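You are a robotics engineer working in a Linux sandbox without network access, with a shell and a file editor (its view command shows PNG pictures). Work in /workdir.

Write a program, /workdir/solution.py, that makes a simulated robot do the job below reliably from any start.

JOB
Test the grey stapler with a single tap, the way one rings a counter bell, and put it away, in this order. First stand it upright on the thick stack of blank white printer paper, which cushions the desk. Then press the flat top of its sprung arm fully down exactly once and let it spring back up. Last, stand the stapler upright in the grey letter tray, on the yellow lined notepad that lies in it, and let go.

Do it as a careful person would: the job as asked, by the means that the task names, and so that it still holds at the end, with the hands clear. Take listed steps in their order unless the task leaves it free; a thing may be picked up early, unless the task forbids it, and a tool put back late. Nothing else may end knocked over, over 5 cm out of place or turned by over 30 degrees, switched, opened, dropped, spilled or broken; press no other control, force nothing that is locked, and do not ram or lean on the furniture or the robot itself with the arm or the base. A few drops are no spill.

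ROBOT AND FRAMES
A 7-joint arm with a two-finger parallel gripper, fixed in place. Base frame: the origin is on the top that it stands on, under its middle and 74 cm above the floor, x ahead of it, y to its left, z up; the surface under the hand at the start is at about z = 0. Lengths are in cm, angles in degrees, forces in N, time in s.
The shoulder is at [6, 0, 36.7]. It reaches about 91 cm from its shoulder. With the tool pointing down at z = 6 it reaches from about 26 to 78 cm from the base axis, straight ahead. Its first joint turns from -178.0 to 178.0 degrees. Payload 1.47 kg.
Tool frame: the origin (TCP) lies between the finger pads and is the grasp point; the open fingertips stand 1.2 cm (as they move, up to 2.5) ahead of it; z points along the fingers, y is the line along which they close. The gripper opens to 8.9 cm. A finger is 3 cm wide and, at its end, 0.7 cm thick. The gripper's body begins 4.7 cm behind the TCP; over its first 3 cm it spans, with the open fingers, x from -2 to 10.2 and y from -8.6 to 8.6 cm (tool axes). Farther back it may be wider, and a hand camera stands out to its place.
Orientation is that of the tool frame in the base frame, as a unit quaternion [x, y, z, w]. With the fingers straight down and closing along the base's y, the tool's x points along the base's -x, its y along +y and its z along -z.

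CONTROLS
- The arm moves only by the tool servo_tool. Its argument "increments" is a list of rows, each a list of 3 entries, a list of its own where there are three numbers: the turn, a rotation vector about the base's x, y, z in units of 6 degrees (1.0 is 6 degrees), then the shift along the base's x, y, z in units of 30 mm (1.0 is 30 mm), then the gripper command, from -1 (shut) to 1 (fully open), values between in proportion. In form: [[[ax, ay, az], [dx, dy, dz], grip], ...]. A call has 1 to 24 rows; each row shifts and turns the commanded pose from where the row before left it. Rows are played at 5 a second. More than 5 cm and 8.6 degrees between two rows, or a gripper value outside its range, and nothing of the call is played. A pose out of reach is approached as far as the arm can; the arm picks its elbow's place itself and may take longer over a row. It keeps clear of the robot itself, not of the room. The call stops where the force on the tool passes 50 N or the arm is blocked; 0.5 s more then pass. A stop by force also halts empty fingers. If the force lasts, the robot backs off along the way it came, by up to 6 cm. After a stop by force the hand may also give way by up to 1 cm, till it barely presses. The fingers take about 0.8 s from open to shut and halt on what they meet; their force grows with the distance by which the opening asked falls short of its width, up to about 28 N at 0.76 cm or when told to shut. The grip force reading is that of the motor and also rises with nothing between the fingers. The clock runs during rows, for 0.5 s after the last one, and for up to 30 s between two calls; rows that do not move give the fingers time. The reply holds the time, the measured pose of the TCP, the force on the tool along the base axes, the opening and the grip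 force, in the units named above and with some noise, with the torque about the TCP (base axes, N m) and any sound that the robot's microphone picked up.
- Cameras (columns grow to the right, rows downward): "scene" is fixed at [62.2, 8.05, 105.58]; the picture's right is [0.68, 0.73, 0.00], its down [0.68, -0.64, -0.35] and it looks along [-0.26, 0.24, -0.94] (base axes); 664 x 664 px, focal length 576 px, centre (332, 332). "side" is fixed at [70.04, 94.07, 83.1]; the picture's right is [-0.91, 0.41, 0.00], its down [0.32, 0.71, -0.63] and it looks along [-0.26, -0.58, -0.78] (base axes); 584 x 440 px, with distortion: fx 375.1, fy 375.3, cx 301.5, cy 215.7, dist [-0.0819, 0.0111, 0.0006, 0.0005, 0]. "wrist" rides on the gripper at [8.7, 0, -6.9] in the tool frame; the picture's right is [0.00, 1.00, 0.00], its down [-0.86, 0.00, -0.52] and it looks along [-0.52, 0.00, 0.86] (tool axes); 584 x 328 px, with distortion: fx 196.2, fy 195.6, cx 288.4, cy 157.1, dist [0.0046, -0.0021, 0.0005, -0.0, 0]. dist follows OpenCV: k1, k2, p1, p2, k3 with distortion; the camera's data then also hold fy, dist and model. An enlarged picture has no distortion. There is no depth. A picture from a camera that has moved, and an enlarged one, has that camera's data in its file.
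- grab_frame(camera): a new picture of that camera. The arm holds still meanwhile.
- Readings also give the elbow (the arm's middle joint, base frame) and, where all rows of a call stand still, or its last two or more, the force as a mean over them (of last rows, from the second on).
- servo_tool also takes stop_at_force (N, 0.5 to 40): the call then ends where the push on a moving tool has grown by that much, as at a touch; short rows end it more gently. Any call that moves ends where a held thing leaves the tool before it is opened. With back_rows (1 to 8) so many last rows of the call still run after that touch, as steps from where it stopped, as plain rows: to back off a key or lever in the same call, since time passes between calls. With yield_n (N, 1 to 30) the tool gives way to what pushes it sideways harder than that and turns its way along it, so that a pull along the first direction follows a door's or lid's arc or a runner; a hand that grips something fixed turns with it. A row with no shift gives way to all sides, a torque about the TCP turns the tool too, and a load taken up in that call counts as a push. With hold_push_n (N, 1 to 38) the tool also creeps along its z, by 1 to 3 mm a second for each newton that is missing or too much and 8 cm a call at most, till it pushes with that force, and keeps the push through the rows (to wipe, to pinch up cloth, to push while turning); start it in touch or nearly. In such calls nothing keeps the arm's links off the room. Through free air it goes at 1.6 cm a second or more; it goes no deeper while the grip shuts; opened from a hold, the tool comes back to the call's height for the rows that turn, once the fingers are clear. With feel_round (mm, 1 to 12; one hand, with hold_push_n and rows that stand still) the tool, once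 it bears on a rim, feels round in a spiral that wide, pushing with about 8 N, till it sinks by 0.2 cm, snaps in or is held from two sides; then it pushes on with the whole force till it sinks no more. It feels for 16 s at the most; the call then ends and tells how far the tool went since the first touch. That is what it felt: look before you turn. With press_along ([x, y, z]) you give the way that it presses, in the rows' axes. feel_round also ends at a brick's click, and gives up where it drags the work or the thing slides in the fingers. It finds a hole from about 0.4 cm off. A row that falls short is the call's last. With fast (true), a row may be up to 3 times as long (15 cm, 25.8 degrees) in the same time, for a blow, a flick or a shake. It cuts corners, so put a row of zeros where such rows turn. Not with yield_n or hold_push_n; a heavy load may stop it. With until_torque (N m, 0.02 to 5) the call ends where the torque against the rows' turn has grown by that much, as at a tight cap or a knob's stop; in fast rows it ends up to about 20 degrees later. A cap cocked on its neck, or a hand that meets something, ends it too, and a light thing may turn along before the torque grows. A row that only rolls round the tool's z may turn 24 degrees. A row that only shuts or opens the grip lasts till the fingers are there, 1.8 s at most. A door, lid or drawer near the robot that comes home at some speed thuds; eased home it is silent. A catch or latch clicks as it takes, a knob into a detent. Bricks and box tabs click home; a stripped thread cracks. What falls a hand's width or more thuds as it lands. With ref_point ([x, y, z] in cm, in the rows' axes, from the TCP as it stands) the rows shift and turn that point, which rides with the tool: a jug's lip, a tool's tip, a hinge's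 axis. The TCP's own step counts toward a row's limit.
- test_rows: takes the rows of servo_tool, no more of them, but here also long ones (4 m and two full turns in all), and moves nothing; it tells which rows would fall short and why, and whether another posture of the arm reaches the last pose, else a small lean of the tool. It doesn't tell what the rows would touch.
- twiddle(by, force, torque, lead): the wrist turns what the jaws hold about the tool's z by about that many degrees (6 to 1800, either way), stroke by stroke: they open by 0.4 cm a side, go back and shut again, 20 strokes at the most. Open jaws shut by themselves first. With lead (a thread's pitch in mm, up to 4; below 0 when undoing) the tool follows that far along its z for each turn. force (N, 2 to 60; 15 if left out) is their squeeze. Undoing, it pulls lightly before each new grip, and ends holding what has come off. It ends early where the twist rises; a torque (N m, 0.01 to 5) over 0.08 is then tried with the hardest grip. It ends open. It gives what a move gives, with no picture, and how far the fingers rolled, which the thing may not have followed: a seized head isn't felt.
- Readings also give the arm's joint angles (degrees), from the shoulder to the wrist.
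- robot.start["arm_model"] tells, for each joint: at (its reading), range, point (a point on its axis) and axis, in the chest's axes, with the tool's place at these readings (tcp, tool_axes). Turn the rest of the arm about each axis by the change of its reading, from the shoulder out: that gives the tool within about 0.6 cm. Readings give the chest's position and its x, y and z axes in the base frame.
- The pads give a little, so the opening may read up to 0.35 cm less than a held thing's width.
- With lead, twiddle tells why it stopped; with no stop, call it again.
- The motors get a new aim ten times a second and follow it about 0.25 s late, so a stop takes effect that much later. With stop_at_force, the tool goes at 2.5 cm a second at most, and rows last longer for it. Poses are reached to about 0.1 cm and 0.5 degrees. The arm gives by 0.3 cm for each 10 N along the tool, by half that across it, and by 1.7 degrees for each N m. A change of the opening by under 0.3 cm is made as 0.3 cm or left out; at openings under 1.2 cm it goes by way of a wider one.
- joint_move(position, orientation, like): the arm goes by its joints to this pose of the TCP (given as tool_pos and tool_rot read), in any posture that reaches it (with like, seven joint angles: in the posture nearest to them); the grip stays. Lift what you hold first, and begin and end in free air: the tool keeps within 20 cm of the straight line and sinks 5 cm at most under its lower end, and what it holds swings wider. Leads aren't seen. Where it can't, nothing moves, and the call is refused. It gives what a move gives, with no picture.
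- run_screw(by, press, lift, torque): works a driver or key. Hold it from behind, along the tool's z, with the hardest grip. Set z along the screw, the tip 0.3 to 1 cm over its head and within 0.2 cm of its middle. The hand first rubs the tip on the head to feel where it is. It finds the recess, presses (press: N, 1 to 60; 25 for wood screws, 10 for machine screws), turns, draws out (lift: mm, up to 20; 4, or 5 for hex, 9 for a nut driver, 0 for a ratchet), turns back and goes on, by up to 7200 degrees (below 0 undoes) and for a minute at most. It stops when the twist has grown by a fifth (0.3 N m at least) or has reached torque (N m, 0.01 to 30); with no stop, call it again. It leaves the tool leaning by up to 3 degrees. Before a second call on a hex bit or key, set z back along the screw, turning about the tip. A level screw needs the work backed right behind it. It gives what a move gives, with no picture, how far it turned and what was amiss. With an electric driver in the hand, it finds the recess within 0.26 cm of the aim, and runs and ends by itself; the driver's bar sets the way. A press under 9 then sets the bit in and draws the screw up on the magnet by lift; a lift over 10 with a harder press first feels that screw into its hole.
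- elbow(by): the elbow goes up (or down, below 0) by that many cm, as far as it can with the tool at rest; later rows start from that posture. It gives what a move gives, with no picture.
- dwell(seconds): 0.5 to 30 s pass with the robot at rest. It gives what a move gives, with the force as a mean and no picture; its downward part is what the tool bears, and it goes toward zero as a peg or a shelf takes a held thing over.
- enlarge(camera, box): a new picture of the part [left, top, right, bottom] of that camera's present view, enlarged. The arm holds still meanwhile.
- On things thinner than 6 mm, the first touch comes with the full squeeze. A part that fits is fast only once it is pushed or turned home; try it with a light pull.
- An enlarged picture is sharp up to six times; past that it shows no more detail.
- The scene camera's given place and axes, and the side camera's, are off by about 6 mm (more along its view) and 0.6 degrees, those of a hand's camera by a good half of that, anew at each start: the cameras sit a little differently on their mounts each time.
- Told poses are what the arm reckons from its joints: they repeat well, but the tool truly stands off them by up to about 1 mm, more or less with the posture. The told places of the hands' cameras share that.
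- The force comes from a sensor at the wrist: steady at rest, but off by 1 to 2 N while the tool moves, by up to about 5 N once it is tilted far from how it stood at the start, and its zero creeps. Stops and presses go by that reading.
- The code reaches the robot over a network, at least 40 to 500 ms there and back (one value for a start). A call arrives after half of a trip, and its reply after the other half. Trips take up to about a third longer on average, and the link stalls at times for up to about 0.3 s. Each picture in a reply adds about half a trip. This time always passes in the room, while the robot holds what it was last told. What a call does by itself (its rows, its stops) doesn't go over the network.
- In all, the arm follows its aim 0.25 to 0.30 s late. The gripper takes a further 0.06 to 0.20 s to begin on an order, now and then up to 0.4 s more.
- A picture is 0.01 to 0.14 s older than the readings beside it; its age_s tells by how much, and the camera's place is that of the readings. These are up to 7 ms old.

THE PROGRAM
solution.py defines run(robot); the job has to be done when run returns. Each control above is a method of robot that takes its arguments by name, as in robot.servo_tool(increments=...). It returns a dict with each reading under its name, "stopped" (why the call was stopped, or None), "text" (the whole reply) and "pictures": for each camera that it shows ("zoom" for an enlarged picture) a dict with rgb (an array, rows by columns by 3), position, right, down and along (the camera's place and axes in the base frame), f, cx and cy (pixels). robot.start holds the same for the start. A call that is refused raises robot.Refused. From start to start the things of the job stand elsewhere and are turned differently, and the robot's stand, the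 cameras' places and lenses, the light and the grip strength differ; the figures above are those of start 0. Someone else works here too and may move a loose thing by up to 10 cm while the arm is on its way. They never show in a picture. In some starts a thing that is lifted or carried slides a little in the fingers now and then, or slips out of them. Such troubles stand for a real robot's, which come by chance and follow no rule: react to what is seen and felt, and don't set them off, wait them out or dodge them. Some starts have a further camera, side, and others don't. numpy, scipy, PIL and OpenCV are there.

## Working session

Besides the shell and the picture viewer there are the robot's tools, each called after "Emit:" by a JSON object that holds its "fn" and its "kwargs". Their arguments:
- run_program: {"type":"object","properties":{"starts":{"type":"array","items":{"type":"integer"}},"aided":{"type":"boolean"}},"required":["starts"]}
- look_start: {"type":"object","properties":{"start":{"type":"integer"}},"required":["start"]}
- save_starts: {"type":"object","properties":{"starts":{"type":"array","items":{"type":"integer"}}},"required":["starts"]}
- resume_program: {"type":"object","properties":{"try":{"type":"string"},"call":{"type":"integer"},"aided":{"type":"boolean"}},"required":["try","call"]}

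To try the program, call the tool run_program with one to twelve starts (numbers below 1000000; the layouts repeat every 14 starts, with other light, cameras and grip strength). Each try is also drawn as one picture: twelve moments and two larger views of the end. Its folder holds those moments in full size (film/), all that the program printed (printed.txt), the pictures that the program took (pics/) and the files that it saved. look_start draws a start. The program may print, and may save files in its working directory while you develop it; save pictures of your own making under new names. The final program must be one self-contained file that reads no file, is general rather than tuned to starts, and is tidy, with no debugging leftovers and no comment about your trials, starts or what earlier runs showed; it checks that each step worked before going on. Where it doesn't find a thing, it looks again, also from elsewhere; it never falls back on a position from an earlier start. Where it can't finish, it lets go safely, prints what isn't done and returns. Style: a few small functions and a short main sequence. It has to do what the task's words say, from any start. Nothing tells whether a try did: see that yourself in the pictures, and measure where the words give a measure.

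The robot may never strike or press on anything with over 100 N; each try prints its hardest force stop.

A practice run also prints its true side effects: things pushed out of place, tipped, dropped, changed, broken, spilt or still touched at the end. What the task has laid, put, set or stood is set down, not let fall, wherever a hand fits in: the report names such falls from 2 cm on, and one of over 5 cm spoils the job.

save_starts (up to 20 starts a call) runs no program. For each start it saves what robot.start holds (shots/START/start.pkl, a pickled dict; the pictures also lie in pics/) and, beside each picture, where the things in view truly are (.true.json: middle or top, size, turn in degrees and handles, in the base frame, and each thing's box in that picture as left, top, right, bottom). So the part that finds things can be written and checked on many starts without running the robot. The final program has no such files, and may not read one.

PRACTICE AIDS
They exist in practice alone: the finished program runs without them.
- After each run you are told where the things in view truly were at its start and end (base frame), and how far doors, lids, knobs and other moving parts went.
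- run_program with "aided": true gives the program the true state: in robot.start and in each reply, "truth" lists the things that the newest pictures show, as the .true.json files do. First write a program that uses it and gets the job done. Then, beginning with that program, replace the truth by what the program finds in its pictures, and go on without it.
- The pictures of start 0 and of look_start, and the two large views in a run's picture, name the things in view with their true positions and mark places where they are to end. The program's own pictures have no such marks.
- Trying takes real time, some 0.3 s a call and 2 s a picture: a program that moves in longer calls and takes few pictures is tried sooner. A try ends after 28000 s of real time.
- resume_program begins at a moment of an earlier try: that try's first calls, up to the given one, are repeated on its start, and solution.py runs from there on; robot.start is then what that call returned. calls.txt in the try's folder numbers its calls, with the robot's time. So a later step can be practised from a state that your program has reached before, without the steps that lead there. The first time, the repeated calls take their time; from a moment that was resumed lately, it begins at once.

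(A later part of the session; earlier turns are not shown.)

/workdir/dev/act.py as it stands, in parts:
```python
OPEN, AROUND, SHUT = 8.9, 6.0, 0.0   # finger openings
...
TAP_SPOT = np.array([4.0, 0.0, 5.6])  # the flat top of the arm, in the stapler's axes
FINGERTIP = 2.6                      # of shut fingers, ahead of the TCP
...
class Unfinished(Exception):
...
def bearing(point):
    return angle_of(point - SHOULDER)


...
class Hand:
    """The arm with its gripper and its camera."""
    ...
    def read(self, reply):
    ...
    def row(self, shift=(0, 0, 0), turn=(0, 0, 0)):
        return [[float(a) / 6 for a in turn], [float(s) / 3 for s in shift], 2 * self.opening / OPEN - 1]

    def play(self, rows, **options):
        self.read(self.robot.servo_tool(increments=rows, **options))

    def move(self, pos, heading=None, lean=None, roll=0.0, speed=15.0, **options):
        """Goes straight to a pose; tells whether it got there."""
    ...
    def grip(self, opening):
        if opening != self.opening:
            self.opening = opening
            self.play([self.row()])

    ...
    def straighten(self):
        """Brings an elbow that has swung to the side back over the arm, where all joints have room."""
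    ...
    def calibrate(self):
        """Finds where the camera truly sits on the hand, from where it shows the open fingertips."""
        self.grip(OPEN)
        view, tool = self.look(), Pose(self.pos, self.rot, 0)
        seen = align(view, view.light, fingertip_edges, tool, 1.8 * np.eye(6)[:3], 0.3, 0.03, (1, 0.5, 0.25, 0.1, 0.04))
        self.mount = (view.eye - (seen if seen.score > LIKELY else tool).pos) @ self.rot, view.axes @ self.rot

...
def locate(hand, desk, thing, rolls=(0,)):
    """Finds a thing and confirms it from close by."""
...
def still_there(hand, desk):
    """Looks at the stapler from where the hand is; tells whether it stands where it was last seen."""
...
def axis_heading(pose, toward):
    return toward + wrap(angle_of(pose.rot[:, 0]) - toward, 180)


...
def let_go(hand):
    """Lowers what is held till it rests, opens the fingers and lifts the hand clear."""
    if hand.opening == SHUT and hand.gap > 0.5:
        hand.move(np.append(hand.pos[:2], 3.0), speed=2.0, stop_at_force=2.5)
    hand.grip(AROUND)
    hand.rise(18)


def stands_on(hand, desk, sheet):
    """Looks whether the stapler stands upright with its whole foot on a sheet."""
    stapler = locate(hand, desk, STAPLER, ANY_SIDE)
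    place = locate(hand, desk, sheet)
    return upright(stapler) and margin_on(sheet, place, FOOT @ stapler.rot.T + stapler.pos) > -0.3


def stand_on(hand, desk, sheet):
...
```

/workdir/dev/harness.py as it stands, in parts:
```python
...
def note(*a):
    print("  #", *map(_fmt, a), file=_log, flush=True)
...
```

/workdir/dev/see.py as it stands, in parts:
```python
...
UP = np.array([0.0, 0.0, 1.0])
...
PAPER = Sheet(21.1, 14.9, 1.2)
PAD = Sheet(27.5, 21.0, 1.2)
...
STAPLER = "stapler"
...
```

```bash
cd /workdir/dev; cat see.py
```

```text
from collections import namedtuple
from itertools import product

import cv2
import numpy as np
from scipy.spatial.transform import Rotation

UP = np.array([0.0, 0.0, 1.0])
SHOULDER = np.array([6.0, 0.0, 36.7])

# Sheets: length, width and the height of their top (cm).
Sheet = namedtuple("Sheet", "length width top")
PAPER = Sheet(21.1, 14.9, 1.2)
PAD = Sheet(27.5, 21.0, 1.2)
TRAY = Sheet(36.0, 26.5, 6.6)  # around the pad, wherever in it that lies
STAPLER = "stapler"
NAMES = {STAPLER: "stapler", PAPER: "paper stack", PAD: "notepad"}
ANY_SIDE = (0, 90, -90)

# A thing as seen: the middle of its footprint (of its top, for a sheet), its axes, how well it fits.
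Pose = namedtuple("Pose", "pos rot score")


def wrap(angle, period=360.0):
    return (angle + period / 2) % period - period / 2


def level(angle):
    return np.array([np.cos(np.radians(angle)), np.sin(np.radians(angle)), 0.0])


def angle_of(vector):
    return np.degrees(np.arctan2(vector[1], vector[0]))


def turned(yaw, pitch=0.0, roll=0.0):
    return Rotation.from_euler("ZYX", [yaw, pitch, roll], degrees=True).as_matrix()


def rounded_ring(half_length, half_width, radius, bulge=0.0):
    a = np.radians(np.linspace(0, 90, 5))
    corner = np.c_[half_length + radius * (np.cos(a) - 1), half_width + radius * (np.sin(a) - 1)]
    quarter = np.vstack([corner, [[0.45 * half_length, half_width + 0.8 * bulge], [0, half_width + bulge]]])
    return np.vstack([quarter * signs for signs in product((1, -1), repeat=2)])


def stapler_shape():
    """Corner points of the grey cover and of the black foot; x points to the nose, z up."""
    foot, cover = [], []
    for inset, z in ((0.1, 0.0), (0.0, 0.3), (0.0, 0.7), (0.2, 1.0)):
        ring = rounded_ring(7.5 - inset, 1.9 - inset, 1.2 - inset)
        foot.append(np.c_[ring, np.full(len(ring), z)])
    for inset, share in ((0.0, 0.0), (0.0, 0.76), (0.3, 0.93), (0.87, 1.0)):
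        ring = rounded_ring(7.11 - inset, 1.63 - inset, 1.07 - inset, 0.08)
        cover.append(np.c_[ring, share * (1.88 - 0.88 * (ring[:, 0] / 7.11) ** 2)])
    return np.vstack(cover) @ turned(0, -7.2).T + [-0.13, 0, 3.73], np.vstack(foot)


COVER, FOOT = stapler_shape()


def hand_shape(gap):
    """Corner points (tool frame) of the convex parts of the hand that its own camera sees."""
    face = gap / 2
    root = np.sqrt(5.5 ** 2 - (face - 0.9) ** 2) - 9.1
    parts = [[(x, y, z) for x in (2.2, -2) for y in (-5.5, 5.5) for z in (-4.3, -6.5)]]
    for side in (1, -1):
        finger = [(face, root + 6.1), (face + 0.7, root + 6.1), (face + 2.2, root + 1.8), (face, root + 1.0)]
        link = [(face + 2.2, root + 2.2), (face + 4.0, root), (face + 3.5, root - 2.5), (face, root - 2.5), (face, root + 2.2)]
        parts += [[(x, side * y, z) for x in (1.6, -1.6) for y, z in ring] for ring in (finger, link)]
    return [np.array(part) for part in parts]


class View:
    """A picture with its camera."""

    def __init__(self, picture):
        self.camera = picture
        self.eye = np.asarray(picture["position"], float)
        self.axes = np.array([picture[k] for k in ("right", "down", "along")], float)
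        log = np.log(cv2.GaussianBlur(picture["rgb"].astype(np.float32), (0, 0), 0.7) + 12)
        self.light = log.mean(axis=2)
        self.yellow = log[..., :2].min(axis=2) - log[..., 2]
        self.clear = np.ones(self.light.shape, np.float32)

    def project(self, points):
        p = (points - self.eye) @ self.axes.T
        xy = p[..., :2] / np.maximum(p[..., 2:], 0.5)
        k1, k2 = self.camera.get("dist", (0, 0))[:2]
        r2 = np.minimum((xy ** 2).sum(axis=-1, keepdims=True), 3.0)
        focal = [self.camera["f"], self.camera.get("fy", self.camera["f"])]
        return xy * (1 + k1 * r2 + k2 * r2 ** 2) * focal + [self.camera["cx"] - 0.5, self.camera["cy"] - 0.5]

    def hide(self, parts, margin=7):
        """Marks what these convex parts cover as unseen."""
        for part in parts:
            hull = cv2.convexHull(np.round(self.project(part)).astype(np.int32))
            cv2.fillConvexPoly(self.clear, hull, 0)
            cv2.polylines(self.clear, [hull], True, 0, 2 * margin)

    def sample(self, image, pixels):
        pixels = np.atleast_2d(pixels).astype(np.float32)
        grid = pixels if pixels.ndim == 3 else pixels[None]
        border = cv2.BORDER_CONSTANT if image is self.clear else cv2.BORDER_REPLICATE
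        return cv2.remap(image, grid, None, cv2.INTER_LINEAR, borderMode=border).reshape(pixels.shape[:-1])


def outline(view, points, count):
    """Evenly spaced points on the outline of a convex part, and its outward normals in the picture."""
    pixels = view.project(points).astype(np.float32)
    ring = cv2.convexHull(pixels, returnPoints=False)[:, 0]
    ring = np.append(ring, ring[0])
    sides = np.diff(pixels[ring], axis=0)
    way = np.append(0, np.cumsum(np.linalg.norm(np.diff(points[ring], axis=0), axis=1)))
    at = (np.arange(count) + 0.5) / count * way[-1]
    side = sides[np.searchsorted(way, at) - 1]
    normals = side[:, ::-1] * [1, -1] / (np.linalg.norm(side, axis=1, keepdims=True) + 1e-9)
    return np.stack([np.interp(at, way, c) for c in points[ring].T], axis=1), normals, pixels[ring]


def stapler_edges(view, pose):
    """The stapler's visible outline, each point with its polarity (1: darker inside, 0: either)."""
    parts = [outline(view, shape @ pose.rot.T + pose.pos, 72) + (polarity,)
             for shape, polarity in ((COVER, 0), (FOOT, 1))]
    near, far = parts if (view.eye - pose.pos) @ pose.rot[:, 2] > 2 else parts[::-1]
    shown = np.array([cv2.pointPolygonTest(near[2], p, True) < -1 for p in view.project(far[0]).tolist()])
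    polarity = np.append(np.full(72, near[3]), np.full(shown.sum(), far[3]))
    return np.vstack([near[0], far[0][shown]]), np.vstack([near[1], far[1][shown]]), polarity


def fingertip_edges(view, tool):
    """The outline of the tips of the open fingers."""
    boxes = [np.array(list(product((1.5, -1.5), (side * 4.45, side * 5.15), (1.1, -3.9)))) for side in (1, -1)]
    parts = [outline(view, box @ tool.rot.T + tool.pos, 90) for box in boxes]
    points, normals = (np.vstack([part[k] for part in parts]) for k in (0, 1))
    tips = (points - tool.pos) @ tool.rot[:, 2] > -0.3
    return points[tips], normals[tips], np.ones(tips.sum())


def edge_strength(view, image, pixels, normals, polarity, width, contrast):
    """How clear an edge across each normal is at these pixels (0 to 1), and whether it is seen."""
    step = normals * width
    across = view.sample(image, pixels + step) - view.sample(image, pixels - step)
    along = view.sample(image, pixels + step[..., ::-1] * [1, -1]) - view.sample(image, pixels - step[..., ::-1] * [1, -1])
    rise = np.maximum(np.where(polarity == 0, np.abs(across), across * polarity) - np.abs(along), 0)
    return rise / (rise + contrast), view.sample(view.clear, pixels) > 0.99


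def agreement(view, image, edges, pose, contrast, slack):
    """From 0 to 1: how well both ends and both sides of an outline lie on edges, give or take slack (cm)."""
    points, normals, polarity = edges(view, pose)
    offsets = np.outer(slack * view.camera["f"] / np.linalg.norm(points - view.eye, axis=1), np.linspace(-1, 1, 7))
    line = view.project(points)[:, None] + offsets[..., None] * normals[:, None]
    strength, seen = edge_strength(view, image, line, normals[:, None], polarity[:, None], 1.5, contrast)
    seen = seen.all(axis=1)
    local = (points - pose.pos) @ pose.rot
    end = np.abs(local[:, 0]) > np.abs(local[:, 0]).max() - 0.9
    quarters = [q & seen for s in (1, -1) for q in (end & (s * local[:, 0] > 0), ~end & (s * local[:, 1] > 0))]
    means = [strength[q].max(axis=1).mean() + 1e-3 if q.sum() > 2 else 0.35 for q in quarters]
    return float(np.prod(means) ** 0.25 * min(1.0, seen.mean() / 0.3))


def align(view, image, edges, pose, freedoms, contrast, slack, scales=(1, 0.45, 0.2, 0.08)):
    """Shifts and turns a pose till its outline lies on the picture's edges.

    A freedom is a twist: three shifts (cm) and three turns (degrees) in the base frame, as large as its range.
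    """
    freedoms = np.array(freedoms, float)
    steps = np.array(list(product(np.linspace(-1, 1, 9 if len(freedoms) < 4 else 7), repeat=len(freedoms))))
    for scale in scales:
        points, normals, polarity = edges(view, pose)
        pixels = view.project(points)
        moved = [points + t[:3] + np.cross(np.radians(t[3:]), points - pose.pos) for t in freedoms * 0.01]
        gains = np.array([((view.project(m) - pixels) * normals).sum(axis=1) for m in moved]) * 100 * scale
        reach = int(min(np.abs(gains).sum(axis=0).max(), 150)) + 1
        offsets = np.arange(-reach, reach + 0.1, 0.5)
        line = pixels[:, None] + offsets[:, None] * normals[:, None]
        width = max(1.2, np.median(np.abs(gains).max(axis=0)) / 5)
        strength, seen = edge_strength(view, image, line, normals[:, None], polarity[:, None], width, contrast)
        strength = np.where(seen, strength, 0.25)
        index = np.clip(np.round((steps @ gains + reach) * 2).astype(int), 0, len(offsets) - 1)
        total = strength[np.arange(len(points)), index].mean(axis=1) - 0.002 * (steps ** 2).sum(axis=1)
        twist = steps[total.argmax()] @ freedoms * scale
        pose = Pose(pose.pos + twist[:3], Rotation.from_rotvec(twist[3:], degrees=True).as_matrix() @ pose.rot, 0)
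    return pose._replace(score=agreement(view, image, edges, pose, contrast, slack))


def sliding(pose, shift, turn):
    """The freedoms of a thing that rests on a level top."""
    yaw = angle_of(pose.rot[:, 0])
    return [[*level(yaw) * shift, 0, 0, 0], [*level(yaw + 90) * shift, 0, 0, 0], [0, 0, 0, 0, 0, turn]]


CELL = 0.4


def window(image, length, width, along=0.0, across=0.0):
    """Mean of a ground map over a box (cm) that stands off each cell by along and across."""
    size = [2 * int(s / CELL / 2) + 1 for s in (length, width)]
    shift = np.float32([[1, 0, -along / CELL], [0, 1, -across / CELL]])
    return cv2.warpAffine(cv2.blur(image, size), shift, image.shape[::-1], borderMode=cv2.BORDER_REPLICATE)


def scan(view, images, respond, centre, radius, turn_step, count):
    """The places and turns around centre, in its level plane, at which a filter responds best."""
    half = int((radius + 13) / CELL)
    grid = np.stack(np.meshgrid(*[np.arange(-half, half + 1) * CELL] * 2, [0.0]), axis=-1)[:, :, 0]
    pixels = view.project(grid + centre)
    maps = [view.sample(image, pixels) for image in images]
    inside = np.linalg.norm(grid, axis=-1) <= radius
    found = []
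    for yaw in range(0, 180, turn_step):
        turn = cv2.getRotationMatrix2D((half, half), yaw, 1)
        response = respond(*[cv2.warpAffine(m, turn, m.shape, borderMode=cv2.BORDER_REPLICATE) for m in maps])
        rows, cols = np.nonzero(inside & (response >= cv2.dilate(response, np.ones((9, 15)))))
        for k in np.argsort(-response[rows, cols])[:count]:
            found.append(Pose(centre + turned(yaw) @ grid[rows[k], cols[k]], turned(yaw), response[rows[k], cols[k]]))
    best = []
    for pose in sorted(found, key=lambda p: -p.score):
        if all(np.linalg.norm(pose.pos - b.pos) > 2.5 or abs(pose.rot[:, 0] @ b.rot[:, 0]) < 0.97 for b in best):
            best.append(pose)
            if len(best) == count:
                break
    return best


def grey_bar(light, busy, clear):
    """Responds to a smooth grey bar of the cover's size with sharp edges."""
    rise_x, rise_y = (np.abs(cv2.Sobel(light, -1, *d, ksize=1)) for d in ((1, 0), (0, 1)))
    sharp_x, sharp_y = (cv2.dilate(np.tanh(r / 0.15) * clear + 0.4 * (1 - clear), np.ones(k))
                        for r, k in ((rise_x - rise_y, (1, 3)), (rise_y - rise_x, (2, 1))))
    sides = [window(sharp_y, 12, CELL, 0, s * 1.8 + CELL / 2) for s in (1, -1)]
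    ends = [window(sharp_x, CELL, 2, s * 7.1, 0) for s in (1, -1)]
    shade = cv2.dilate(cv2.blur(light, (5, 5)), np.ones((25, 25))) - light
    unlike = np.maximum(busy, (shade < 0.12) | (shade > 1.3)) * clear + 0.3 * (1 - clear)
    return np.minimum(*sides) + sum(sides) / 2 + sum(ends) / 2 - 3 * window(unlike, 12, 2)


def looks_like_stapler(view, pose):
    """From 0 to 1: the cover is smooth, neither black nor brighter than the desk, and the foot is darker."""
    spots = np.array([(x, y, 4.9 + 0.11 * x) for x in np.linspace(-5.5, 5.5, 23) for y in (-0.5, 0.0, 0.5)])
    pixels = view.project(spots @ pose.rot.T + pose.pos)
    cover = view.sample(view.light, pixels).reshape(23, 3)
    seen = view.sample(view.clear, pixels).reshape(23, 3).min(axis=1) > 0.99
    if seen.sum() < 6:
        return 0.0
    ring = np.array([level(a) for a in range(0, 360, 10)]) * [10, 6, 0] @ turned(angle_of(pose.rot[:, 0])).T
    shade = np.percentile(view.sample(view.light, view.project(ring + pose.pos)), 75) - np.median(cover[seen])
    rough = np.abs(np.diff(cover[seen], axis=0)).mean()
    return float(np.interp(shade, [0, 0.12, 1.2, 1.6], [0, 1, 1, 0]) * np.interp(rough, [0.05, 0.12], [1, 0]))


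def fit_stapler(view, pose, freedoms=None):
    return align(view, view.light, stapler_edges, pose, freedoms or sliding(pose, 1.6, 7), 0.1, 0.12)


def find_stapler(view, centre, radius, rolls=(0,), count=6):
    """The best fitting stapler on the top that holds centre: upright, or rolled on a side."""
    busy = np.clip(cv2.morphologyEx(view.light, cv2.MORPH_GRADIENT, np.ones((3, 3))) / 0.15 - 0.4, 0, 1)
    fits = []
    for roll in rolls:
        cover, rest = turned(0, 0, roll) @ [0, 0, 4.7], 1.9 * UP * (roll != 0)
        for bar in scan(view, [view.light, busy, view.clear], grey_bar, centre + rest + cover[2] * UP, radius, 6, count):
            for rot in (bar.rot, bar.rot @ turned(180)):
                fit = fit_stapler(view, Pose(bar.pos - rot @ cover, rot @ turned(0, 0, roll), 0))
                fits.append(fit._replace(score=fit.score * looks_like_stapler(view, fit)))
    return sorted(fits, key=lambda p: -p.score)


def sheet_edges(sheet):
    corners = np.array([(x * sheet.length / 2, y * sheet.width / 2, 0) for x, y in product((1, -1), repeat=2)])
    return lambda view, pose: outline(view, corners @ pose.rot.T + pose.pos, 100)[:2] + (np.full(100, -1),)


def fit_sheet(view, sheet, pose):
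    image, contrast = (view.light, 0.04) if sheet is PAPER else (view.yellow, 0.15)
    return align(view, image, sheet_edges(sheet), pose, sliding(pose, 0.9, 3), contrast, 0.35, (1, 0.4, 0.15))


def find_sheet(view, sheet, centre, radius):
    """The blank white stack, or the yellow pad: a rectangle that stands out along all four sides."""
    if sheet is PAPER:
        image, contrast = view.light, 0.04
        marks = cv2.morphologyEx(view.light, cv2.MORPH_BLACKHAT, np.ones((7, 7))) > 0.13
        flaws = 25 * (marks | (view.light < np.percentile(view.light, 90) - 0.55) | (view.yellow > np.median(view.yellow) + 0.25))
    else:
        image, contrast = view.yellow, 0.15
        flaws = 1.5 * (view.yellow < np.median(view.yellow[view.yellow < 0.35]) + 0.25)
    flaws = cv2.blur(flaws * view.clear, (3, 3)).astype(np.float32)

    def respond(image, flaws, clear):
        rise_x, rise_y = (np.tanh(cv2.Sobel(image, -1, *d) / 4 / contrast) * clear for d in ((1, 0), (0, 1)))
        sides = [-s * window(rise_y, sheet.length, CELL, 0, s * sheet.width / 2) for s in (1, -1)]
        sides += [-s * window(rise_x, CELL, sheet.width, s * sheet.length / 2, 0) for s in (1, -1)]
        return sum(sides) / 4 - window(flaws, sheet.length - 2, sheet.width - 2)

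    fits = []
    for pose in scan(view, [image, flaws, view.clear], respond, np.append(centre[:2], sheet.top), radius, 3, 3):
        pose = fit_sheet(view, sheet, pose)
        face = np.stack(np.meshgrid(np.linspace(-1, 1, 80) * (sheet.length / 2 - 1), np.linspace(-1, 1, 60) * (sheet.width / 2 - 1), [0.0]), axis=-1)[:, :, 0]
        pixels = view.project(face @ pose.rot.T + pose.pos)
        flawed = view.sample(flaws, pixels) * view.sample(view.clear, pixels)
        fits.append(pose._replace(score=pose.score - flawed.mean()))
    return sorted(fits, key=lambda p: -p.score)
```

```bash
cd /workdir/dev; cat act.py
```

```text
OPEN, AROUND, SHUT = 8.9, 6.0, 0.0   # finger openings
GRIP_HEIGHT = 4.2                    # of the grasp point over the stapler's foot
TAP_SPOT = np.array([4.0, 0.0, 5.6])  # the flat top of the arm, in the stapler's axes
FINGERTIP = 2.6                      # of shut fingers, ahead of the TCP
LOW, HIGH = 3.2, 8.6                 # carrying heights of the foot: over the desk, over the tray's wall
SURE, LIKELY = 0.45, 0.3             # scores of a fit


class Unfinished(Exception):
    pass


def bearing(point):
    return angle_of(point - SHOULDER)


def distance(point, other=SHOULDER):
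    return np.linalg.norm((point - other)[:2])


def tool_axes(heading, lean=0.0, roll=0.0):
    """Fingers down, the camera's side toward heading, the fingertips leaning that way."""
    return turned(heading, -lean, 180 + roll)


class Hand:
    """The arm with its gripper and its camera."""

    def __init__(self, robot):
        self.robot = robot
        self.opening = OPEN
        self.mount = None
        self.heading = bearing(np.array(robot.start["tool_pos"])) - robot.start["joint angles"][6]
        self.read(robot.start)

    def read(self, reply):
        self.reply = reply
        self.pos = np.array(reply["tool_pos"], float)
        self.rot = Rotation.from_quat(reply["tool_rot"]).as_matrix()
        self.gap = reply["finger_gap"]
        yaw, pitch, roll = Rotation.from_matrix(self.rot).as_euler("ZYX", degrees=True)
        self.heading += wrap(yaw - self.heading)
        self.lean, self.roll = -pitch, wrap(roll - 180)

    def row(self, shift=(0, 0, 0), turn=(0, 0, 0)):
        return [[float(a) / 6 for a in turn], [float(s) / 3 for s in shift], 2 * self.opening / OPEN - 1]

    def play(self, rows, **options):
        self.read(self.robot.servo_tool(increments=rows, **options))

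    def move(self, pos, heading=None, lean=None, roll=0.0, speed=15.0, **options):
        """Goes straight to a pose; tells whether it got there."""
        start = np.array([self.heading, self.lean, self.roll])
        end = np.array([self.heading if heading is None else heading, self.lean if lean is None else lean, roll])
        count = int(max(np.linalg.norm(pos - self.pos) * 5 / speed, np.linalg.norm(end - start) / 7)) + 1
        axes = [tool_axes(*a) for a in np.linspace(start, end, count + 1)]
        rows = [self.row((pos - self.pos) / count, Rotation.from_matrix(b @ a.T).as_rotvec(degrees=True))
                for a, b in zip(axes, axes[1:])]
        for first in range(0, count, 24):
            self.play(rows[first:first + 24], **options)
            if self.reply["stopped"]:
                return False
        return np.linalg.norm(pos - self.pos) < 0.8 and abs(end[0] - self.heading) < 3

    def rise(self, height):
        if self.pos[2] < height - 0.5:
            self.move(np.append(self.pos[:2], height), roll=self.roll)

    def grip(self, opening):
        if opening != self.opening:
            self.opening = opening
            self.play([self.row()])

    def holds(self):
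        return self.opening == SHUT and 3.0 < self.gap < 4.1

    def straighten(self):
        """Brings an elbow that has swung to the side back over the arm, where all joints have room."""
        joints = self.reply["joint angles"]
        if abs(joints[2]) > 40:
            self.read(self.robot.elbow(by=30))
            like = [float(bearing(self.pos)), 10, 0, joints[3], 0, 50, float(bearing(self.pos) - self.heading)]
            try:
                self.read(self.robot.joint_move(position=self.reply["tool_pos"], orientation=self.reply["tool_rot"], like=like))
            except self.robot.Refused:
                pass

    def look(self, camera="wrist", fingers=True):
        view = View(self.robot.grab_frame(camera=camera)["pictures"][camera])
        if camera == "wrist" and self.mount:
            view.eye, view.axes = self.pos + self.rot @ self.mount[0], self.mount[1] @ self.rot.T
            view.hide([part @ self.rot.T + self.pos for part in hand_shape(self.gap)[:5 if fingers else 1]])
        return view

    def calibrate(self):
        """Finds where the camera truly sits on the hand, from where it shows the open fingertips."""
        self.grip(OPEN)
        view, tool = self.look(), Pose(self.pos, self.rot, 0)
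        seen = align(view, view.light, fingertip_edges, tool, 1.8 * np.eye(6)[:3], 0.3, 0.03, (1, 0.5, 0.25, 0.1, 0.04))
        self.mount = (view.eye - (seen if seen.score > LIKELY else tool).pos) @ self.rot, view.axes @ self.rot

    def cameras(self):
        return [c for c in ("scene", "side", "wrist") if c in self.robot.start["pictures"]]

    def work_area(self):
        """Where the scene camera's axis meets the desk."""
        camera = self.robot.start["pictures"]["scene"]
        return camera["position"] - camera["along"] * camera["position"][2] / camera["along"][2]

    def look_down_on(self, point, height=20.0, heading=None):
        """Takes the open hand to where its camera has a good view of a point."""
        lean = np.clip(distance(point) - 50, 0, 30)
        heading = bearing(point) if heading is None else heading
        self.rise(min(height, 18))
        self.grip(max(self.opening, AROUND))
        self.move(np.append((point + (1.7 - lean / 3) * level(heading))[:2], height), heading, lean)
        self.straighten()
        return self.look()


def upright(stapler):
    return stapler.rot[2, 2] > 0.9


def body(stapler):
    return [np.vstack([COVER, FOOT]) @ stapler.rot.T + stapler.pos]


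def margin_on(sheet, place, points):
    """How far inside a sheet's outline the points lie; below zero, outside."""
    return ([sheet.length / 2, sheet.width / 2] - np.abs((np.atleast_2d(points) - place.pos) @ place.rot)[:, :2]).min()


def top_under(desk, point):
    return max([s.top for s in (PAPER, PAD) if s in desk and margin_on(s, desk[s], point) > 0], default=0.0)


def spot_thing(view, desk, thing, centre, radius, rolls=(0,)):
    """The best fit of a thing in one picture, or None."""
    if thing != STAPLER:
        if STAPLER in desk:
            view.hide(body(desk[STAPLER]), 9)
        fits = find_sheet(view, thing, centre, radius)
    else:
        fits = find_stapler(view, np.append(centre[:2], top_under(desk, centre)), radius, rolls)
        if fits and top_under(desk, fits[0].pos) != top_under(desk, centre):
            fits = find_stapler(view, np.append(fits[0].pos[:2], top_under(desk, fits[0].pos)), 4, rolls)
    return fits[0] if fits and fits[0].score > LIKELY else None


def guesses(hand, desk, thing, rolls):
    """Places where a thing may be: where it was, then what the cameras show with the arm in several places."""
    if thing in desk:
        yield desk.pop(thing)
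    centre = hand.work_area()
    outward = level(bearing(centre))
    for swing in (None, 35, -35, 0):
        if swing is not None:
            hand.look_down_on(SHOULDER + 45 * outward @ turned(swing), 34)
        fits = [spot_thing(hand.look(camera), desk, thing, centre, 55, rolls) for camera in hand.cameras()]
        yield from sorted((f for f in fits if f and 22 < distance(f.pos) < 100), key=lambda f: -f.score)


def locate(hand, desk, thing, rolls=(0,)):
    """Finds a thing and confirms it from close by."""
    for guess in guesses(hand, desk, thing, rolls):
        seen = spot_thing(hand.look_down_on(guess.pos), desk, thing, guess.pos, 14, rolls)
        if seen and distance(seen.pos, guess.pos) > 5:
            seen = spot_thing(hand.look_down_on(seen.pos), desk, thing, seen.pos, 5, rolls)
        if seen and seen.score > SURE:
            desk[thing] = seen
            return seen
    raise Unfinished(f"the {NAMES[thing]} was not found")


def still_there(hand, desk):
    """Looks at the stapler from where the hand is; tells whether it stands where it was last seen."""
    view, before = hand.look(), desk[STAPLER]
    same = fit_stapler(view, before, sliding(before, 0.45, 4))
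    other = spot_thing(view, desk, STAPLER, before.pos, 11)
    note("still", same)
    if other and other.score > same.score + 0.1 and distance(other.pos, same.pos) > 0.7:
        desk[STAPLER] = other
        return False
    return same.score > LIKELY


def axis_heading(pose, toward):
    return toward + wrap(angle_of(pose.rot[:, 0]) - toward, 180)


def pad_plan(pad):
    """The least lean that reaches the pad; with it, how far short of the middles to grip and to set down."""
    heading = bearing(pad.pos) + wrap(angle_of(pad.rot[:, 1]) - bearing(pad.pos), 180)
    for effort in np.linspace(0.3, 1, 15):
        lean, grip_short, short = 42 * effort, 1.5 * effort, 2.3 * max(2 * effort - 1, 0)
        spot = pad.pos - short * level(heading)
        wrist = spot - grip_short * level(heading) + GRIP_HEIGHT * UP - tool_axes(heading, lean) @ [7.6, 0, 24.7]
        if np.linalg.norm(wrist - SHOULDER) < 63:
            break
    return lean, grip_short, spot, heading


def paper_plan(paper, pad):
    """The middle of the stack, with the stapler along it and turned a little toward the tray."""
    along = axis_heading(paper, bearing(pad.pos))
    return 0.0, 0.0, paper.pos, along + np.clip(bearing(pad.pos) - along, -25, 25)


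def plan(desk, sheet):
    return pad_plan(desk[PAD]) if sheet is PAD else paper_plan(desk[PAPER], desk[PAD])


def in_room(hand, held):
    return Pose(hand.pos + hand.rot @ held.pos, hand.rot @ held.rot, held.score)


def in_hand(hand, pose):
    return Pose((pose.pos - hand.pos) @ hand.rot, hand.rot.T @ pose.rot, pose.score)


def pick_up(hand, desk, lean, short):
    """Grips the stapler by the sides of its cover; gives its pose in the tool's axes."""
    for _ in range(6):
        stapler = locate(hand, desk, STAPLER, ANY_SIDE)
        if not upright(stapler):
            raise Unfinished("the stapler lies on its side")
        heading = axis_heading(stapler, bearing(stapler.pos))
        back = -short * level(heading)
        grasp = stapler.pos + back + (GRIP_HEIGHT + 0.13 * back @ stapler.rot[:, 0]) * UP
        hand.grip(AROUND)
        if (hand.move(grasp + 5.5 * UP, heading, lean) and still_there(hand, desk)
                and hand.move(grasp, speed=1.5, stop_at_force=2.5) and still_there(hand, desk)):
            hand.grip(SHUT)
            if hand.holds():
                seen = fit_stapler(hand.look(fingers=False), stapler, sliding(stapler, 1.0, 5))
                note("settle", seen, in_hand(hand, seen), "true", true_held(hand))
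                return in_hand(hand, seen if seen.score > LIKELY else stapler)
            hand.grip(AROUND)
    raise Unfinished("the stapler could not be gripped")


def check_hold(view, hand, held):
    """The stapler's pose in the fingers, where it may have slid or pivoted."""
    freedoms = np.array([[*level(hand.heading), 0, 0, 0], [*UP, 0, 0, 0], [0, 0, 0, *hand.rot[:, 1] * 7]])
    same = fit_stapler(view, in_room(hand, held), list(0.1 * freedoms))
    fits = []
    for pitch, sink in product((0, -10, 10, -20, 20), (0, 1.0)):
        start = in_room(hand, Pose(turned(0, pitch) @ held.pos, turned(0, pitch) @ held.rot, 0))
        fits.append(fit_stapler(view, start._replace(pos=start.pos - sink * UP), list(freedoms)))
    best = max(fits, key=lambda p: p.score)
    note("hold", in_hand(hand, same), in_hand(hand, best), "true", true_held(hand))
    return in_hand(hand, best) if best.score > max(SURE, same.score + 0.08) else held


def near_tray_wall(desk, foot):
    return max(margin_on(TRAY, desk[PAD], p) for p in foot) > -1.5 and margin_on(PAD, desk[PAD], foot) < 0.5


def carry(hand, desk, held, pos, heading, lean):
    """One leg of the held stapler's way to above a place: low over the desk, higher from the tray's wall on."""
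    way = np.linspace([*hand.pos[:2], hand.heading, hand.lean], [*pos[:2], heading, lean], 25)
    feet = [(FOOT @ held.rot.T + held.pos) @ tool_axes(*w[2:]).T + [*w[:2], 0] for w in way]
    wall = next((k for k, foot in enumerate(feet) if near_tray_wall(desk, foot[::3])), 25)
    height, end = (HIGH, 24) if wall < 6 else (LOW, wall - 1)
    if hand.pos[2] + feet[0][:, 2].min() < height - 0.6:
        end = 0
    hand.move(np.append(way[end, :2], height - feet[end][:, 2].min()), *way[end, 2:], speed=10)


def tool_over(held, spot, heading):
    """The tool's place, heading and lean that stand the held stapler level on a spot."""
    up = held.rot[:, 2]
    lean = np.degrees(np.arctan2(up[0], -up[2]))
    return spot - tool_axes(heading, lean) @ held.pos, heading, lean


def lower(hand, pos):
    """Goes down till the stapler touches; tells whether that was at the expected height."""
    if not hand.move(pos + 1.2 * UP, speed=2.5, stop_at_force=3):
        return False
    for _ in range(3):
        arrived = hand.move(pos - 0.8 * UP, speed=1.0, stop_at_force=2)
        if arrived or hand.pos[2] < pos[2] + 0.7:
            return not arrived
    return False


def sheet_moved(view, desk, sheet):
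    """Looks past the held stapler; takes the sheet's new place if it is clearly elsewhere."""
    seen = spot_thing(view, desk, sheet, desk[sheet].pos, 12)
    same = fit_sheet(view, sheet, desk[sheet])
    note("sheet", same)
    if seen and seen.score > max(SURE, same.score + 0.1):
        desk[sheet] = seen
    return desk[sheet] is seen


def deliver(hand, desk, sheet, held):
    """Carries the stapler to a sheet and lets go; tells whether it was set down there."""
    for _ in range(12):
        carry(hand, desk, held, *tool_over(held, *plan(desk, sheet)[2:]))
        if not hand.holds():
            break
        view = hand.look(fingers=False)
        held = check_hold(view, hand, held)
        view.hide([part @ hand.rot.T + hand.pos for part in hand_shape(hand.gap)])
        desk[STAPLER] = in_room(hand, held)
        pos, _, lean = tool_over(held, *plan(desk, sheet)[2:])
        if distance(pos, hand.pos) > 1.0 or abs(lean - hand.lean) > 3 or sheet_moved(view, desk, sheet):
            continue
        if lower(hand, pos) and hand.holds():
            hand.grip(AROUND)
            return True
    desk[STAPLER] = in_room(hand, held)
    let_go(hand)
    return False


def let_go(hand):
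    """Lowers what is held till it rests, opens the fingers and lifts the hand clear."""
    if hand.opening == SHUT and hand.gap > 0.5:
        hand.move(np.append(hand.pos[:2], 3.0), speed=2.0, stop_at_force=2.5)
    hand.grip(AROUND)
    hand.rise(18)


def stands_on(hand, desk, sheet):
    """Looks whether the stapler stands upright with its whole foot on a sheet."""
    stapler = locate(hand, desk, STAPLER, ANY_SIDE)
    place = locate(hand, desk, sheet)
    return upright(stapler) and margin_on(sheet, place, FOOT @ stapler.rot.T + stapler.pos) > -0.3


def stand_on(hand, desk, sheet):
    locate(hand, desk, sheet)
    for _ in range(5):
        set_down = deliver(hand, desk, sheet, pick_up(hand, desk, *plan(desk, sheet)[:2]))
        if stands_on(hand, desk, sheet) and set_down:
            return
    raise Unfinished(f"the stapler could not be stood on the {NAMES[sheet]}")


def tap(hand, desk):
    """Presses the arm to its stop and lifts the fingers again in one stroke; tells whether they met it."""
    stapler = desk[STAPLER]
    over = stapler.pos + stapler.rot @ TAP_SPOT + (FINGERTIP + 1.0) * UP
    hand.move(over + 4 * UP, axis_heading(stapler, bearing(stapler.pos)), 0)
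    hand.grip(SHUT)
    if not (hand.move(over) and still_there(hand, desk)):
        return False
    stroke = 0.3 * stapler.rot[:, 0] - UP
    hand.play([hand.row(0.3 * stroke)] * 13 + [hand.row(-1.5 * stroke)] * 3, stop_at_force=13, back_rows=3)
    note("tap", over[2] + 4.5 - hand.pos[2], hand.reply.get("heard"), list(hand.reply))
    return True


def run(robot):
    hand, desk = Hand(robot), {}
    try:
        hand.calibrate()
        hand.move(hand.pos, bearing(hand.pos), 0)
        hand.straighten()
        locate(hand, desk, PAD)
        stand_on(hand, desk, PAPER)
        for _ in range(3):
            if tap(hand, desk):
                break
            if not stands_on(hand, desk, PAPER):
                stand_on(hand, desk, PAPER)
        stand_on(hand, desk, PAD)
    except (Unfinished, robot.Refused) as reason:
        let_go(hand)
        print("Not done:", reason)
```

```bash
cd /workdir/dev; cat harness.py build.sh sm.py lg.sh rec.py common.py; ls /workdir /workdir/runs 2>/dev/null | head -80
```

```text
# ---- development harness ----
import pickle, sys, traceback
_log = open("log.txt", "w"); _recs = []; _last = {}
def _fmt(x):
    if isinstance(x, Pose):
        e = Rotation.from_matrix(x.rot).as_euler("ZYX", degrees=True)
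        return f"<{np.round(x.pos,1).tolist()} {np.round(e).astype(int).tolist()} {x.score:.2f}>"
    return str(x)
def note(*a):
    print("  #", *map(_fmt, a), file=_log, flush=True)
def _truth():
    q = _last.get("stapler"); p = _last.get("printer paper stack")
    return (f"S{q['centre']} y{q['yaw']:.0f} t{q['tilt']} arm {_last.get('stapler arm',{}).get('now')}" if q else "") + (f" P{p['centre'][:2]}" if p else "") + (f" N{_last['notepad']['centre'][:2]}" if "notepad" in _last else "")
def true_pose(T=None):
    T = T or _last; q = T.get("stapler"); a = T.get("stapler arm")
    if not q or not a: return None
    y = -np.array(a["axis"], float); y /= np.linalg.norm(y)
    d = np.array(a["handles"][0]) - a["pivot"]; d -= y * (d @ y); d /= np.linalg.norm(d)
    if np.cross(d, y)[2] < 0 and q["tilt"] < 45: y = -y
    R = np.c_[d, y, np.cross(d, y)] @ turned(0, 17.7 - a["now"])
    return Pose(np.array(q["centre"]) - 1.6 * R[:, 2], R, 0)
def true_held(hand):
    p = true_pose(); return p and in_hand(hand, p)
class _Spy:
    def __init__(s, r): s.r = r; s.start = r.start; s.Refused = r.Refused; s.n = 0; s.st = {a: b for a, b in r.start.items() if a not in ("pictures", "truth")}
    def __getattr__(s, name):
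        def call(**k):
            t = getattr(s.r, name)(**k); s.n += 1
            _last.update({x["name"]: x for x in t.get("truth", [])})
            f = sys._getframe(1); who = []
            while f and f.f_code.co_name not in ("run", "_run"): who.append(f.f_code.co_name); f = f.f_back
            who = ">".join(w for w in who[::-1] if w not in ("play", "stand_on", "<listcomp>"))
            if name == "grab_frame":
                _recs.append(dict(n=s.n, who=who, cam=k["camera"], mount=_hand[0].mount, pic=t["pictures"][k["camera"]], st=s.st,
                                  truth={a: b for a, b in _last.items() if a in ("stapler", "stapler arm", "printer paper stack", "letter tray", "notepad")}))
                print(s.n, who, k["camera"], file=_log, flush=True)
            elif "tool_pos" in t:
                s.st = {a: b for a, b in t.items() if a not in ("pictures", "truth")}
                e = Rotation.from_quat(t["tool_rot"]).as_euler("ZYX", degrees=True)
                print(s.n, who, t["time"], np.round(t["tool_pos"], 1).tolist(), f"h{e[0]:.0f} l{-e[1]:.0f} r{wrap(e[2]-180):.0f}", "F", t["contact_force"], "g", t["finger_gap"], _truth(),
                      "J", np.round(t["joint angles"]).astype(int).tolist(), (t["stopped"] or "")[:70], t.get("heard", ""), file=_log, flush=True)
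            return t
        return call
_hand = []
_init = Hand.__init__
def _init2(self, robot): _hand.append(self); _init(self, robot)
Hand.__init__ = _init2
_spot = spot_thing
def spot_thing(view, desk, thing, *a, **k):
    r = _spot(view, desk, thing, *a, **k); note("spot", NAMES[thing], r); return r
_run = run
def run(robot):
    try: _run(_Spy(robot))
    except Exception:
        traceback.print_exc(file=_log); _log.flush(); raise
    finally:
        for r in _recs: r["pic"] = dict(r["pic"], rgb=cv2.imencode(".png", r["pic"]["rgb"])[1])
        pickle.dump(_recs, open("recs.pkl", "wb"))
cd /workdir/dev
if [ "$1" = final ]; then (cat see.py; echo; echo; grep -v '^ *note(' act.py) > ../solution.py; else (cat see.py; echo; echo; cat act.py harness.py) > ../solution.py; fi
python3 -m py_compile ../solution.py; rm -rf ../__pycache__
import sys,re,glob
for d in sorted(glob.glob('/workdir/runs/%s*/log.txt'%sys.argv[1])):
    L=open(d).read().split('\n'); print('==',d.split('/')[-2],len(L),open(d.replace('log','printed')).read().strip()[-80:])
    J=[list(map(int,re.search(r'J \[([^]]*)\]',l).group(1).split(','))) for l in L if ' J [' in l]
    print('  |j3|max',max(abs(j[2]) for j in J[4:]),'j6',min(j[5] for j in J),'j7',max(abs(j[6]) for j in J[4:]))
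    f=lambda p:[l.split()[-1][:-1] if l.endswith('>') else '-' for l in L if l.startswith('  # '+p)]
    print('  still',*f('still'),'| sheet',*f('sheet'),'| tap',[l[8:20] for l in L if l.startswith('  # tap')])
    for k,l in enumerate(L):
        if l.startswith('  # hold'):
            P=re.findall(r'<\[([^]]*)\] \[([^]]*)\] ([-0-9.]*)>',l)
            v=[(float(a.split(',')[0]),float(a.split(',')[2]),int(b.split(',')[1]),c) for a,b,c in P]
            if len(v)<3 or abs(v[0][1]-v[2][1])>.45 or abs(v[0][2]-v[2][2])>3 or float(v[1][3])>float(v[0][3])+.05: print('  hold',L[k-1].split()[0],*v)
        elif ' J [' in l and ('let_go' in l or 'stopped' in l or 'thud' in l or 'Traceback' in l):
            print('  ',re.sub(r' J \[[^]]*\]| [PN]\[[^]]*\]| in row.*?asked?| F \[[^]]*\]','',l).replace(', ',',')[:150])
        elif 'Error' in l: print(l)
sed -E 's/ J \[[^]]*\]//; s/ [PN]\[[^]]*\]//g; s/F \[([^]]*)\]/F[\1]/; s/, /,/g; s/stopped in row [0-9]+: the force on the tool changed.*/STOP/' /workdir/runs/$1/log.txt
from common import *
exec(open('/workdir/dev/see.py').read()); exec(open('/workdir/dev/act.py').read())
_h=open('/workdir/dev/harness.py').read(); exec(_h[_h.index('def true_pose'):_h.index('class _Spy')])
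def note(*a): pass
true_held=lambda h:None
def fmt(x):
    if x is None: return 'None'
    e = Rotation.from_matrix(x.rot).as_euler("ZYX", degrees=True)
    return f"<{np.round(x.pos,1).tolist()} {np.round(e).astype(int).tolist()} {x.score:.2f}>"
def recs(run):
    R=pickle.load(open(f'/workdir/runs/{run}/recs.pkl','rb'))
    for r in R: r['pic']['rgb']=cv2.imdecode(r['pic']['rgb'],1); r['run']=run
    d=R[0]; d=dict(d,pic=readpic(f'/workdir/runs/{run}/pics/000_wrist')); h=Hand(FakeRobot(d)); h.calibrate()
    for r in R: r['mount']=r.get('mount') or h.mount
    return {r['n']:r for r in R}
class FakeRobot:
    def __init__(s,r): s.r=r; s.start=r['st']
    def grab_frame(s,camera): return {'pictures':{camera:s.r['pic']}}
def hand_of(r):
    h=Hand(FakeRobot(r)); h.mount=r['mount']
    if h.gap<4.2: h.opening=SHUT
    return h
def view_of(r,**k): return hand_of(r).look(r['cam'],**k)
def overlay(v,items,scale=1.5):
    rgb=v.camera['rgb'].copy(); rgb[v.clear==0]=rgb[v.clear==0]//4*3+np.array([0,50,0],np.uint8)
    big=cv2.resize(rgb,None,fx=scale,fy=scale,interpolation=cv2.INTER_CUBIC)
    for P,e,c in items:
        if P is None: continue
        for u in v.project(e(v,P)[0]): cv2.circle(big,(int((u[0]+.5)*scale),int((u[1]+.5)*scale)),2 if scale>2 else 1,c,-1)
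    return big
import json,pickle,numpy as np,cv2,glob,os
def load(s): return pickle.load(open(f'/workdir/shots/{s}/start.pkl','rb'))
def truth(s):
    out={}
    for f in glob.glob(f'/workdir/shots/{s}/pics/*.true.json'):
        for t in json.load(open(f))['things']: out.setdefault(t['name'],t)
    return out
def montage(ims,cols,path,size=None):
    if size: ims=[cv2.resize(i,size,interpolation=cv2.INTER_AREA) for i in ims]
    ims=[i if i.ndim==3 else np.dstack([i]*3) for i in ims]
    h=max(i.shape[0] for i in ims); w=max(i.shape[1] for i in ims)
    rows=(len(ims)+cols-1)//cols
    M=np.zeros((rows*h,cols*w,3),np.uint8)
    for k,i in enumerate(ims): M[k//cols*h:k//cols*h+i.shape[0],k%cols*w:k%cols*w+i.shape[1]]=i
    cv2.imwrite(path,M[...,::-1])
def label(im,t):
    im=np.ascontiguousarray(im).copy(); cv2.putText(im,str(t),(5,25),0,0.9,(255,0,0),2); return im
def readpic(path):
    d=json.load(open(path+'.json')); d={k:(np.array(v) if isinstance(v,list) else v) for k,v in d.items()}
    d['rgb']=np.ascontiguousarray(cv2.imread(path+'.png')[...,::-1]); return d
def proj(p,P):
    d=np.asarray(P,float)-p['position']; z=d@p['along']
    x=(d@p['right'])/z;y=(d@p['down'])/z
    if 'dist' in p:
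        k1,k2,p1,p2,k3=p['dist'];r2=x*x+y*y;g=1+k1*r2+k2*r2*r2
        x,y=x*g+2*p1*x*y+p2*(r2+2*x*x),y*g+p1*(r2+2*y*y)+2*p2*x*y
    return np.stack([p['cx']+p['f']*x-.5,p['cy']+p.get('fy',p['f'])*y-.5],-1)
def rect(p,o,ex,ey,xr,yr,s,grid=1):
    xs=np.arange(xr[0],xr[1],1/s);ys=np.arange(yr[1],yr[0],-1/s)
    X,Y=np.meshgrid(xs,ys);P=np.array(o)+X[...,None]*np.array(ex)+Y[...,None]*np.array(ey)
    u=proj(p,P).astype(np.float32);im=cv2.remap(p['rgb'],u[...,0],u[...,1],cv2.INTER_CUBIC)
    if grid:
        ov=im.copy()
        for x in range(xr[0],xr[1],grid):
            cv2.line(ov,(int((x-xr[0])*s),0),(int((x-xr[0])*s),9999),(255,0,0),1);cv2.putText(ov,str(x),(int((x-xr[0])*s)+2,12),0,.4,(0,0,255))
        for y in range(yr[0],yr[1],grid):
            cv2.line(ov,(0,int((yr[1]-y)*s)),(9999,int((yr[1]-y)*s)),(255,0,0),1);cv2.putText(ov,str(y),(2,int((yr[1]-y)*s)-2),0,.4,(0,0,255))
        im=cv2.addWeighted(im,.6,ov,.4,0)
    return im
def draw(v,rgb,pose,edges,col=(255,0,0)):
    P,N,pol=edges(v,pose)
    for u in v.project(P): cv2.circle(rgb,(int(round(u[0])),int(round(u[1]))),1,col,-1)
    u=v.project(pose.pos);cv2.putText(rgb,'%.2f'%pose.score,(int(u[0]),int(u[1])),0,.6,col,2)
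/workdir:
dev
pics
runs
shots
solution.py
start0

/workdir/runs:
002_start0
003_start0
004_start0
005_start1
005_start2
005_start7
005_start8
008_start1
009_start1
009_start3
009_start4
010_start1
010_start3
010_start4
011_start2
011_start3
012_start2
012_start3
012_start5
012_start6
012_start7
```

```bash
cd /workdir/dev; python3 - <<'E'
s=open('act.py').read()
i=s.index('def tap(hand, desk):')
s=s[:i]+'''def press(hand, desk):
    """Presses the arm to its stop and lifts the fingers again in one stroke; tells whether it went down."""
    stapler = desk[STAPLER]
    over = stapler.pos + stapler.rot @ TAP_SPOT + (FINGERTIP + 1.0) * UP
    hand.move(over + 4 * UP, axis_heading(stapler, bearing(stapler.pos)), 0)
    hand.grip(SHUT)
    if not (hand.move(over) and still_there(hand, desk)):
        return False
    stroke = 0.3 * stapler.rot[:, 0] - UP
    hand.play([hand.row(0.3 * stroke)] * 13 + [hand.row(-1.5 * stroke)] * 3, stop_at_force=13, back_rows=3)
    depth = over[2] + 4.5 - hand.pos[2]
    note("tap", depth, hand.reply.get("heard"), hand.reply["stopped"])
    return "thud" in str(hand.reply.get("heard")) or bool(hand.reply["stopped"]) and 1.9 < depth < 3.2


def tap(hand, desk):
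    for _ in range(4):
        if press(hand, desk):
            return
        if not stands_on(hand, desk, PAPER):
            stand_on(hand, desk, PAPER)
    raise Unfinished("the stapler's arm could not be pressed down")


def run(robot):
    hand, desk = Hand(robot), {}
    to_do = ["standing the stapler on the paper stack", "tapping it", "standing it on the notepad"]
    try:
        hand.prepare()
        locate(hand, desk, PAD)
        stand_on(hand, desk, PAPER)
        to_do.pop(0)
        tap(hand, desk)
        to_do.pop(0)
        stand_on(hand, desk, PAD)
    except (Unfinished, robot.Refused) as reason:
        let_go(hand)
        print(f"Stopped: {reason}. Not done: {', '.join(to_do)}.")
'''
s=s.replace('''    def cameras(self):''','''    def prepare(self):
        self.calibrate()
        self.move(self.pos, bearing(self.pos), 0)
        self.straighten()

    def cameras(self):''')
open('act.py','w').write(s)
E
sh build.sh; grep -h '# tap' ../runs/012*/log.txt | cut -c1-100; sh lg.sh 012_start5 | grep -B1 -A1 thud
```

```text
  # tap 2.2799999999999994 thud ['stopped', 'text', 'time', 'tool_pos', 'tool_rot', 'contact_force',
  # tap 2.26 thud ['stopped', 'text', 'time', 'tool_pos', 'tool_rot', 'contact_force', 'ft_torque', 
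  # tap 2.450000000000001 thud ['stopped', 'text', 'time', 'tool_pos', 'tool_rot', 'contact_force', 
  # tap 2.4399999999999995 thud ['stopped', 'text', 'time', 'tool_pos', 'tool_rot', 'contact_force',
  # tap 2.380000000000001 thud ['stopped', 'text', 'time', 'tool_pos', 'tool_rot', 'contact_force', 
  # still <[48.4,34.2,1.2] [39,0,0] 0.57>
41 tap 60.9 [51.0,36.2,12.4] h42 l0 r0 F[0.5,0.8,-0.3] g 0.0 S[48.6,33.9,2.8] y-138 t0 arm -0.0  thud
  # tap 2.450000000000001 thud ['stopped','text','time','tool_pos','tool_rot','contact_force','ft_torque','finger_gap','finger_force','joint angles','elbow',"joints allow a turn about the tool's z of",'a touch in row 12; it went on from row 14','chest position','chest axes','heard','truth','pictures']
42 locate>look_down_on>rise>move 62.2 [51.0,36.1,18.0] h43 l0 r0 F[-0.1,0.0,-0.4] g 0.0 S[48.6,33.9,2.8] y-138 t0 arm -0.0  
```

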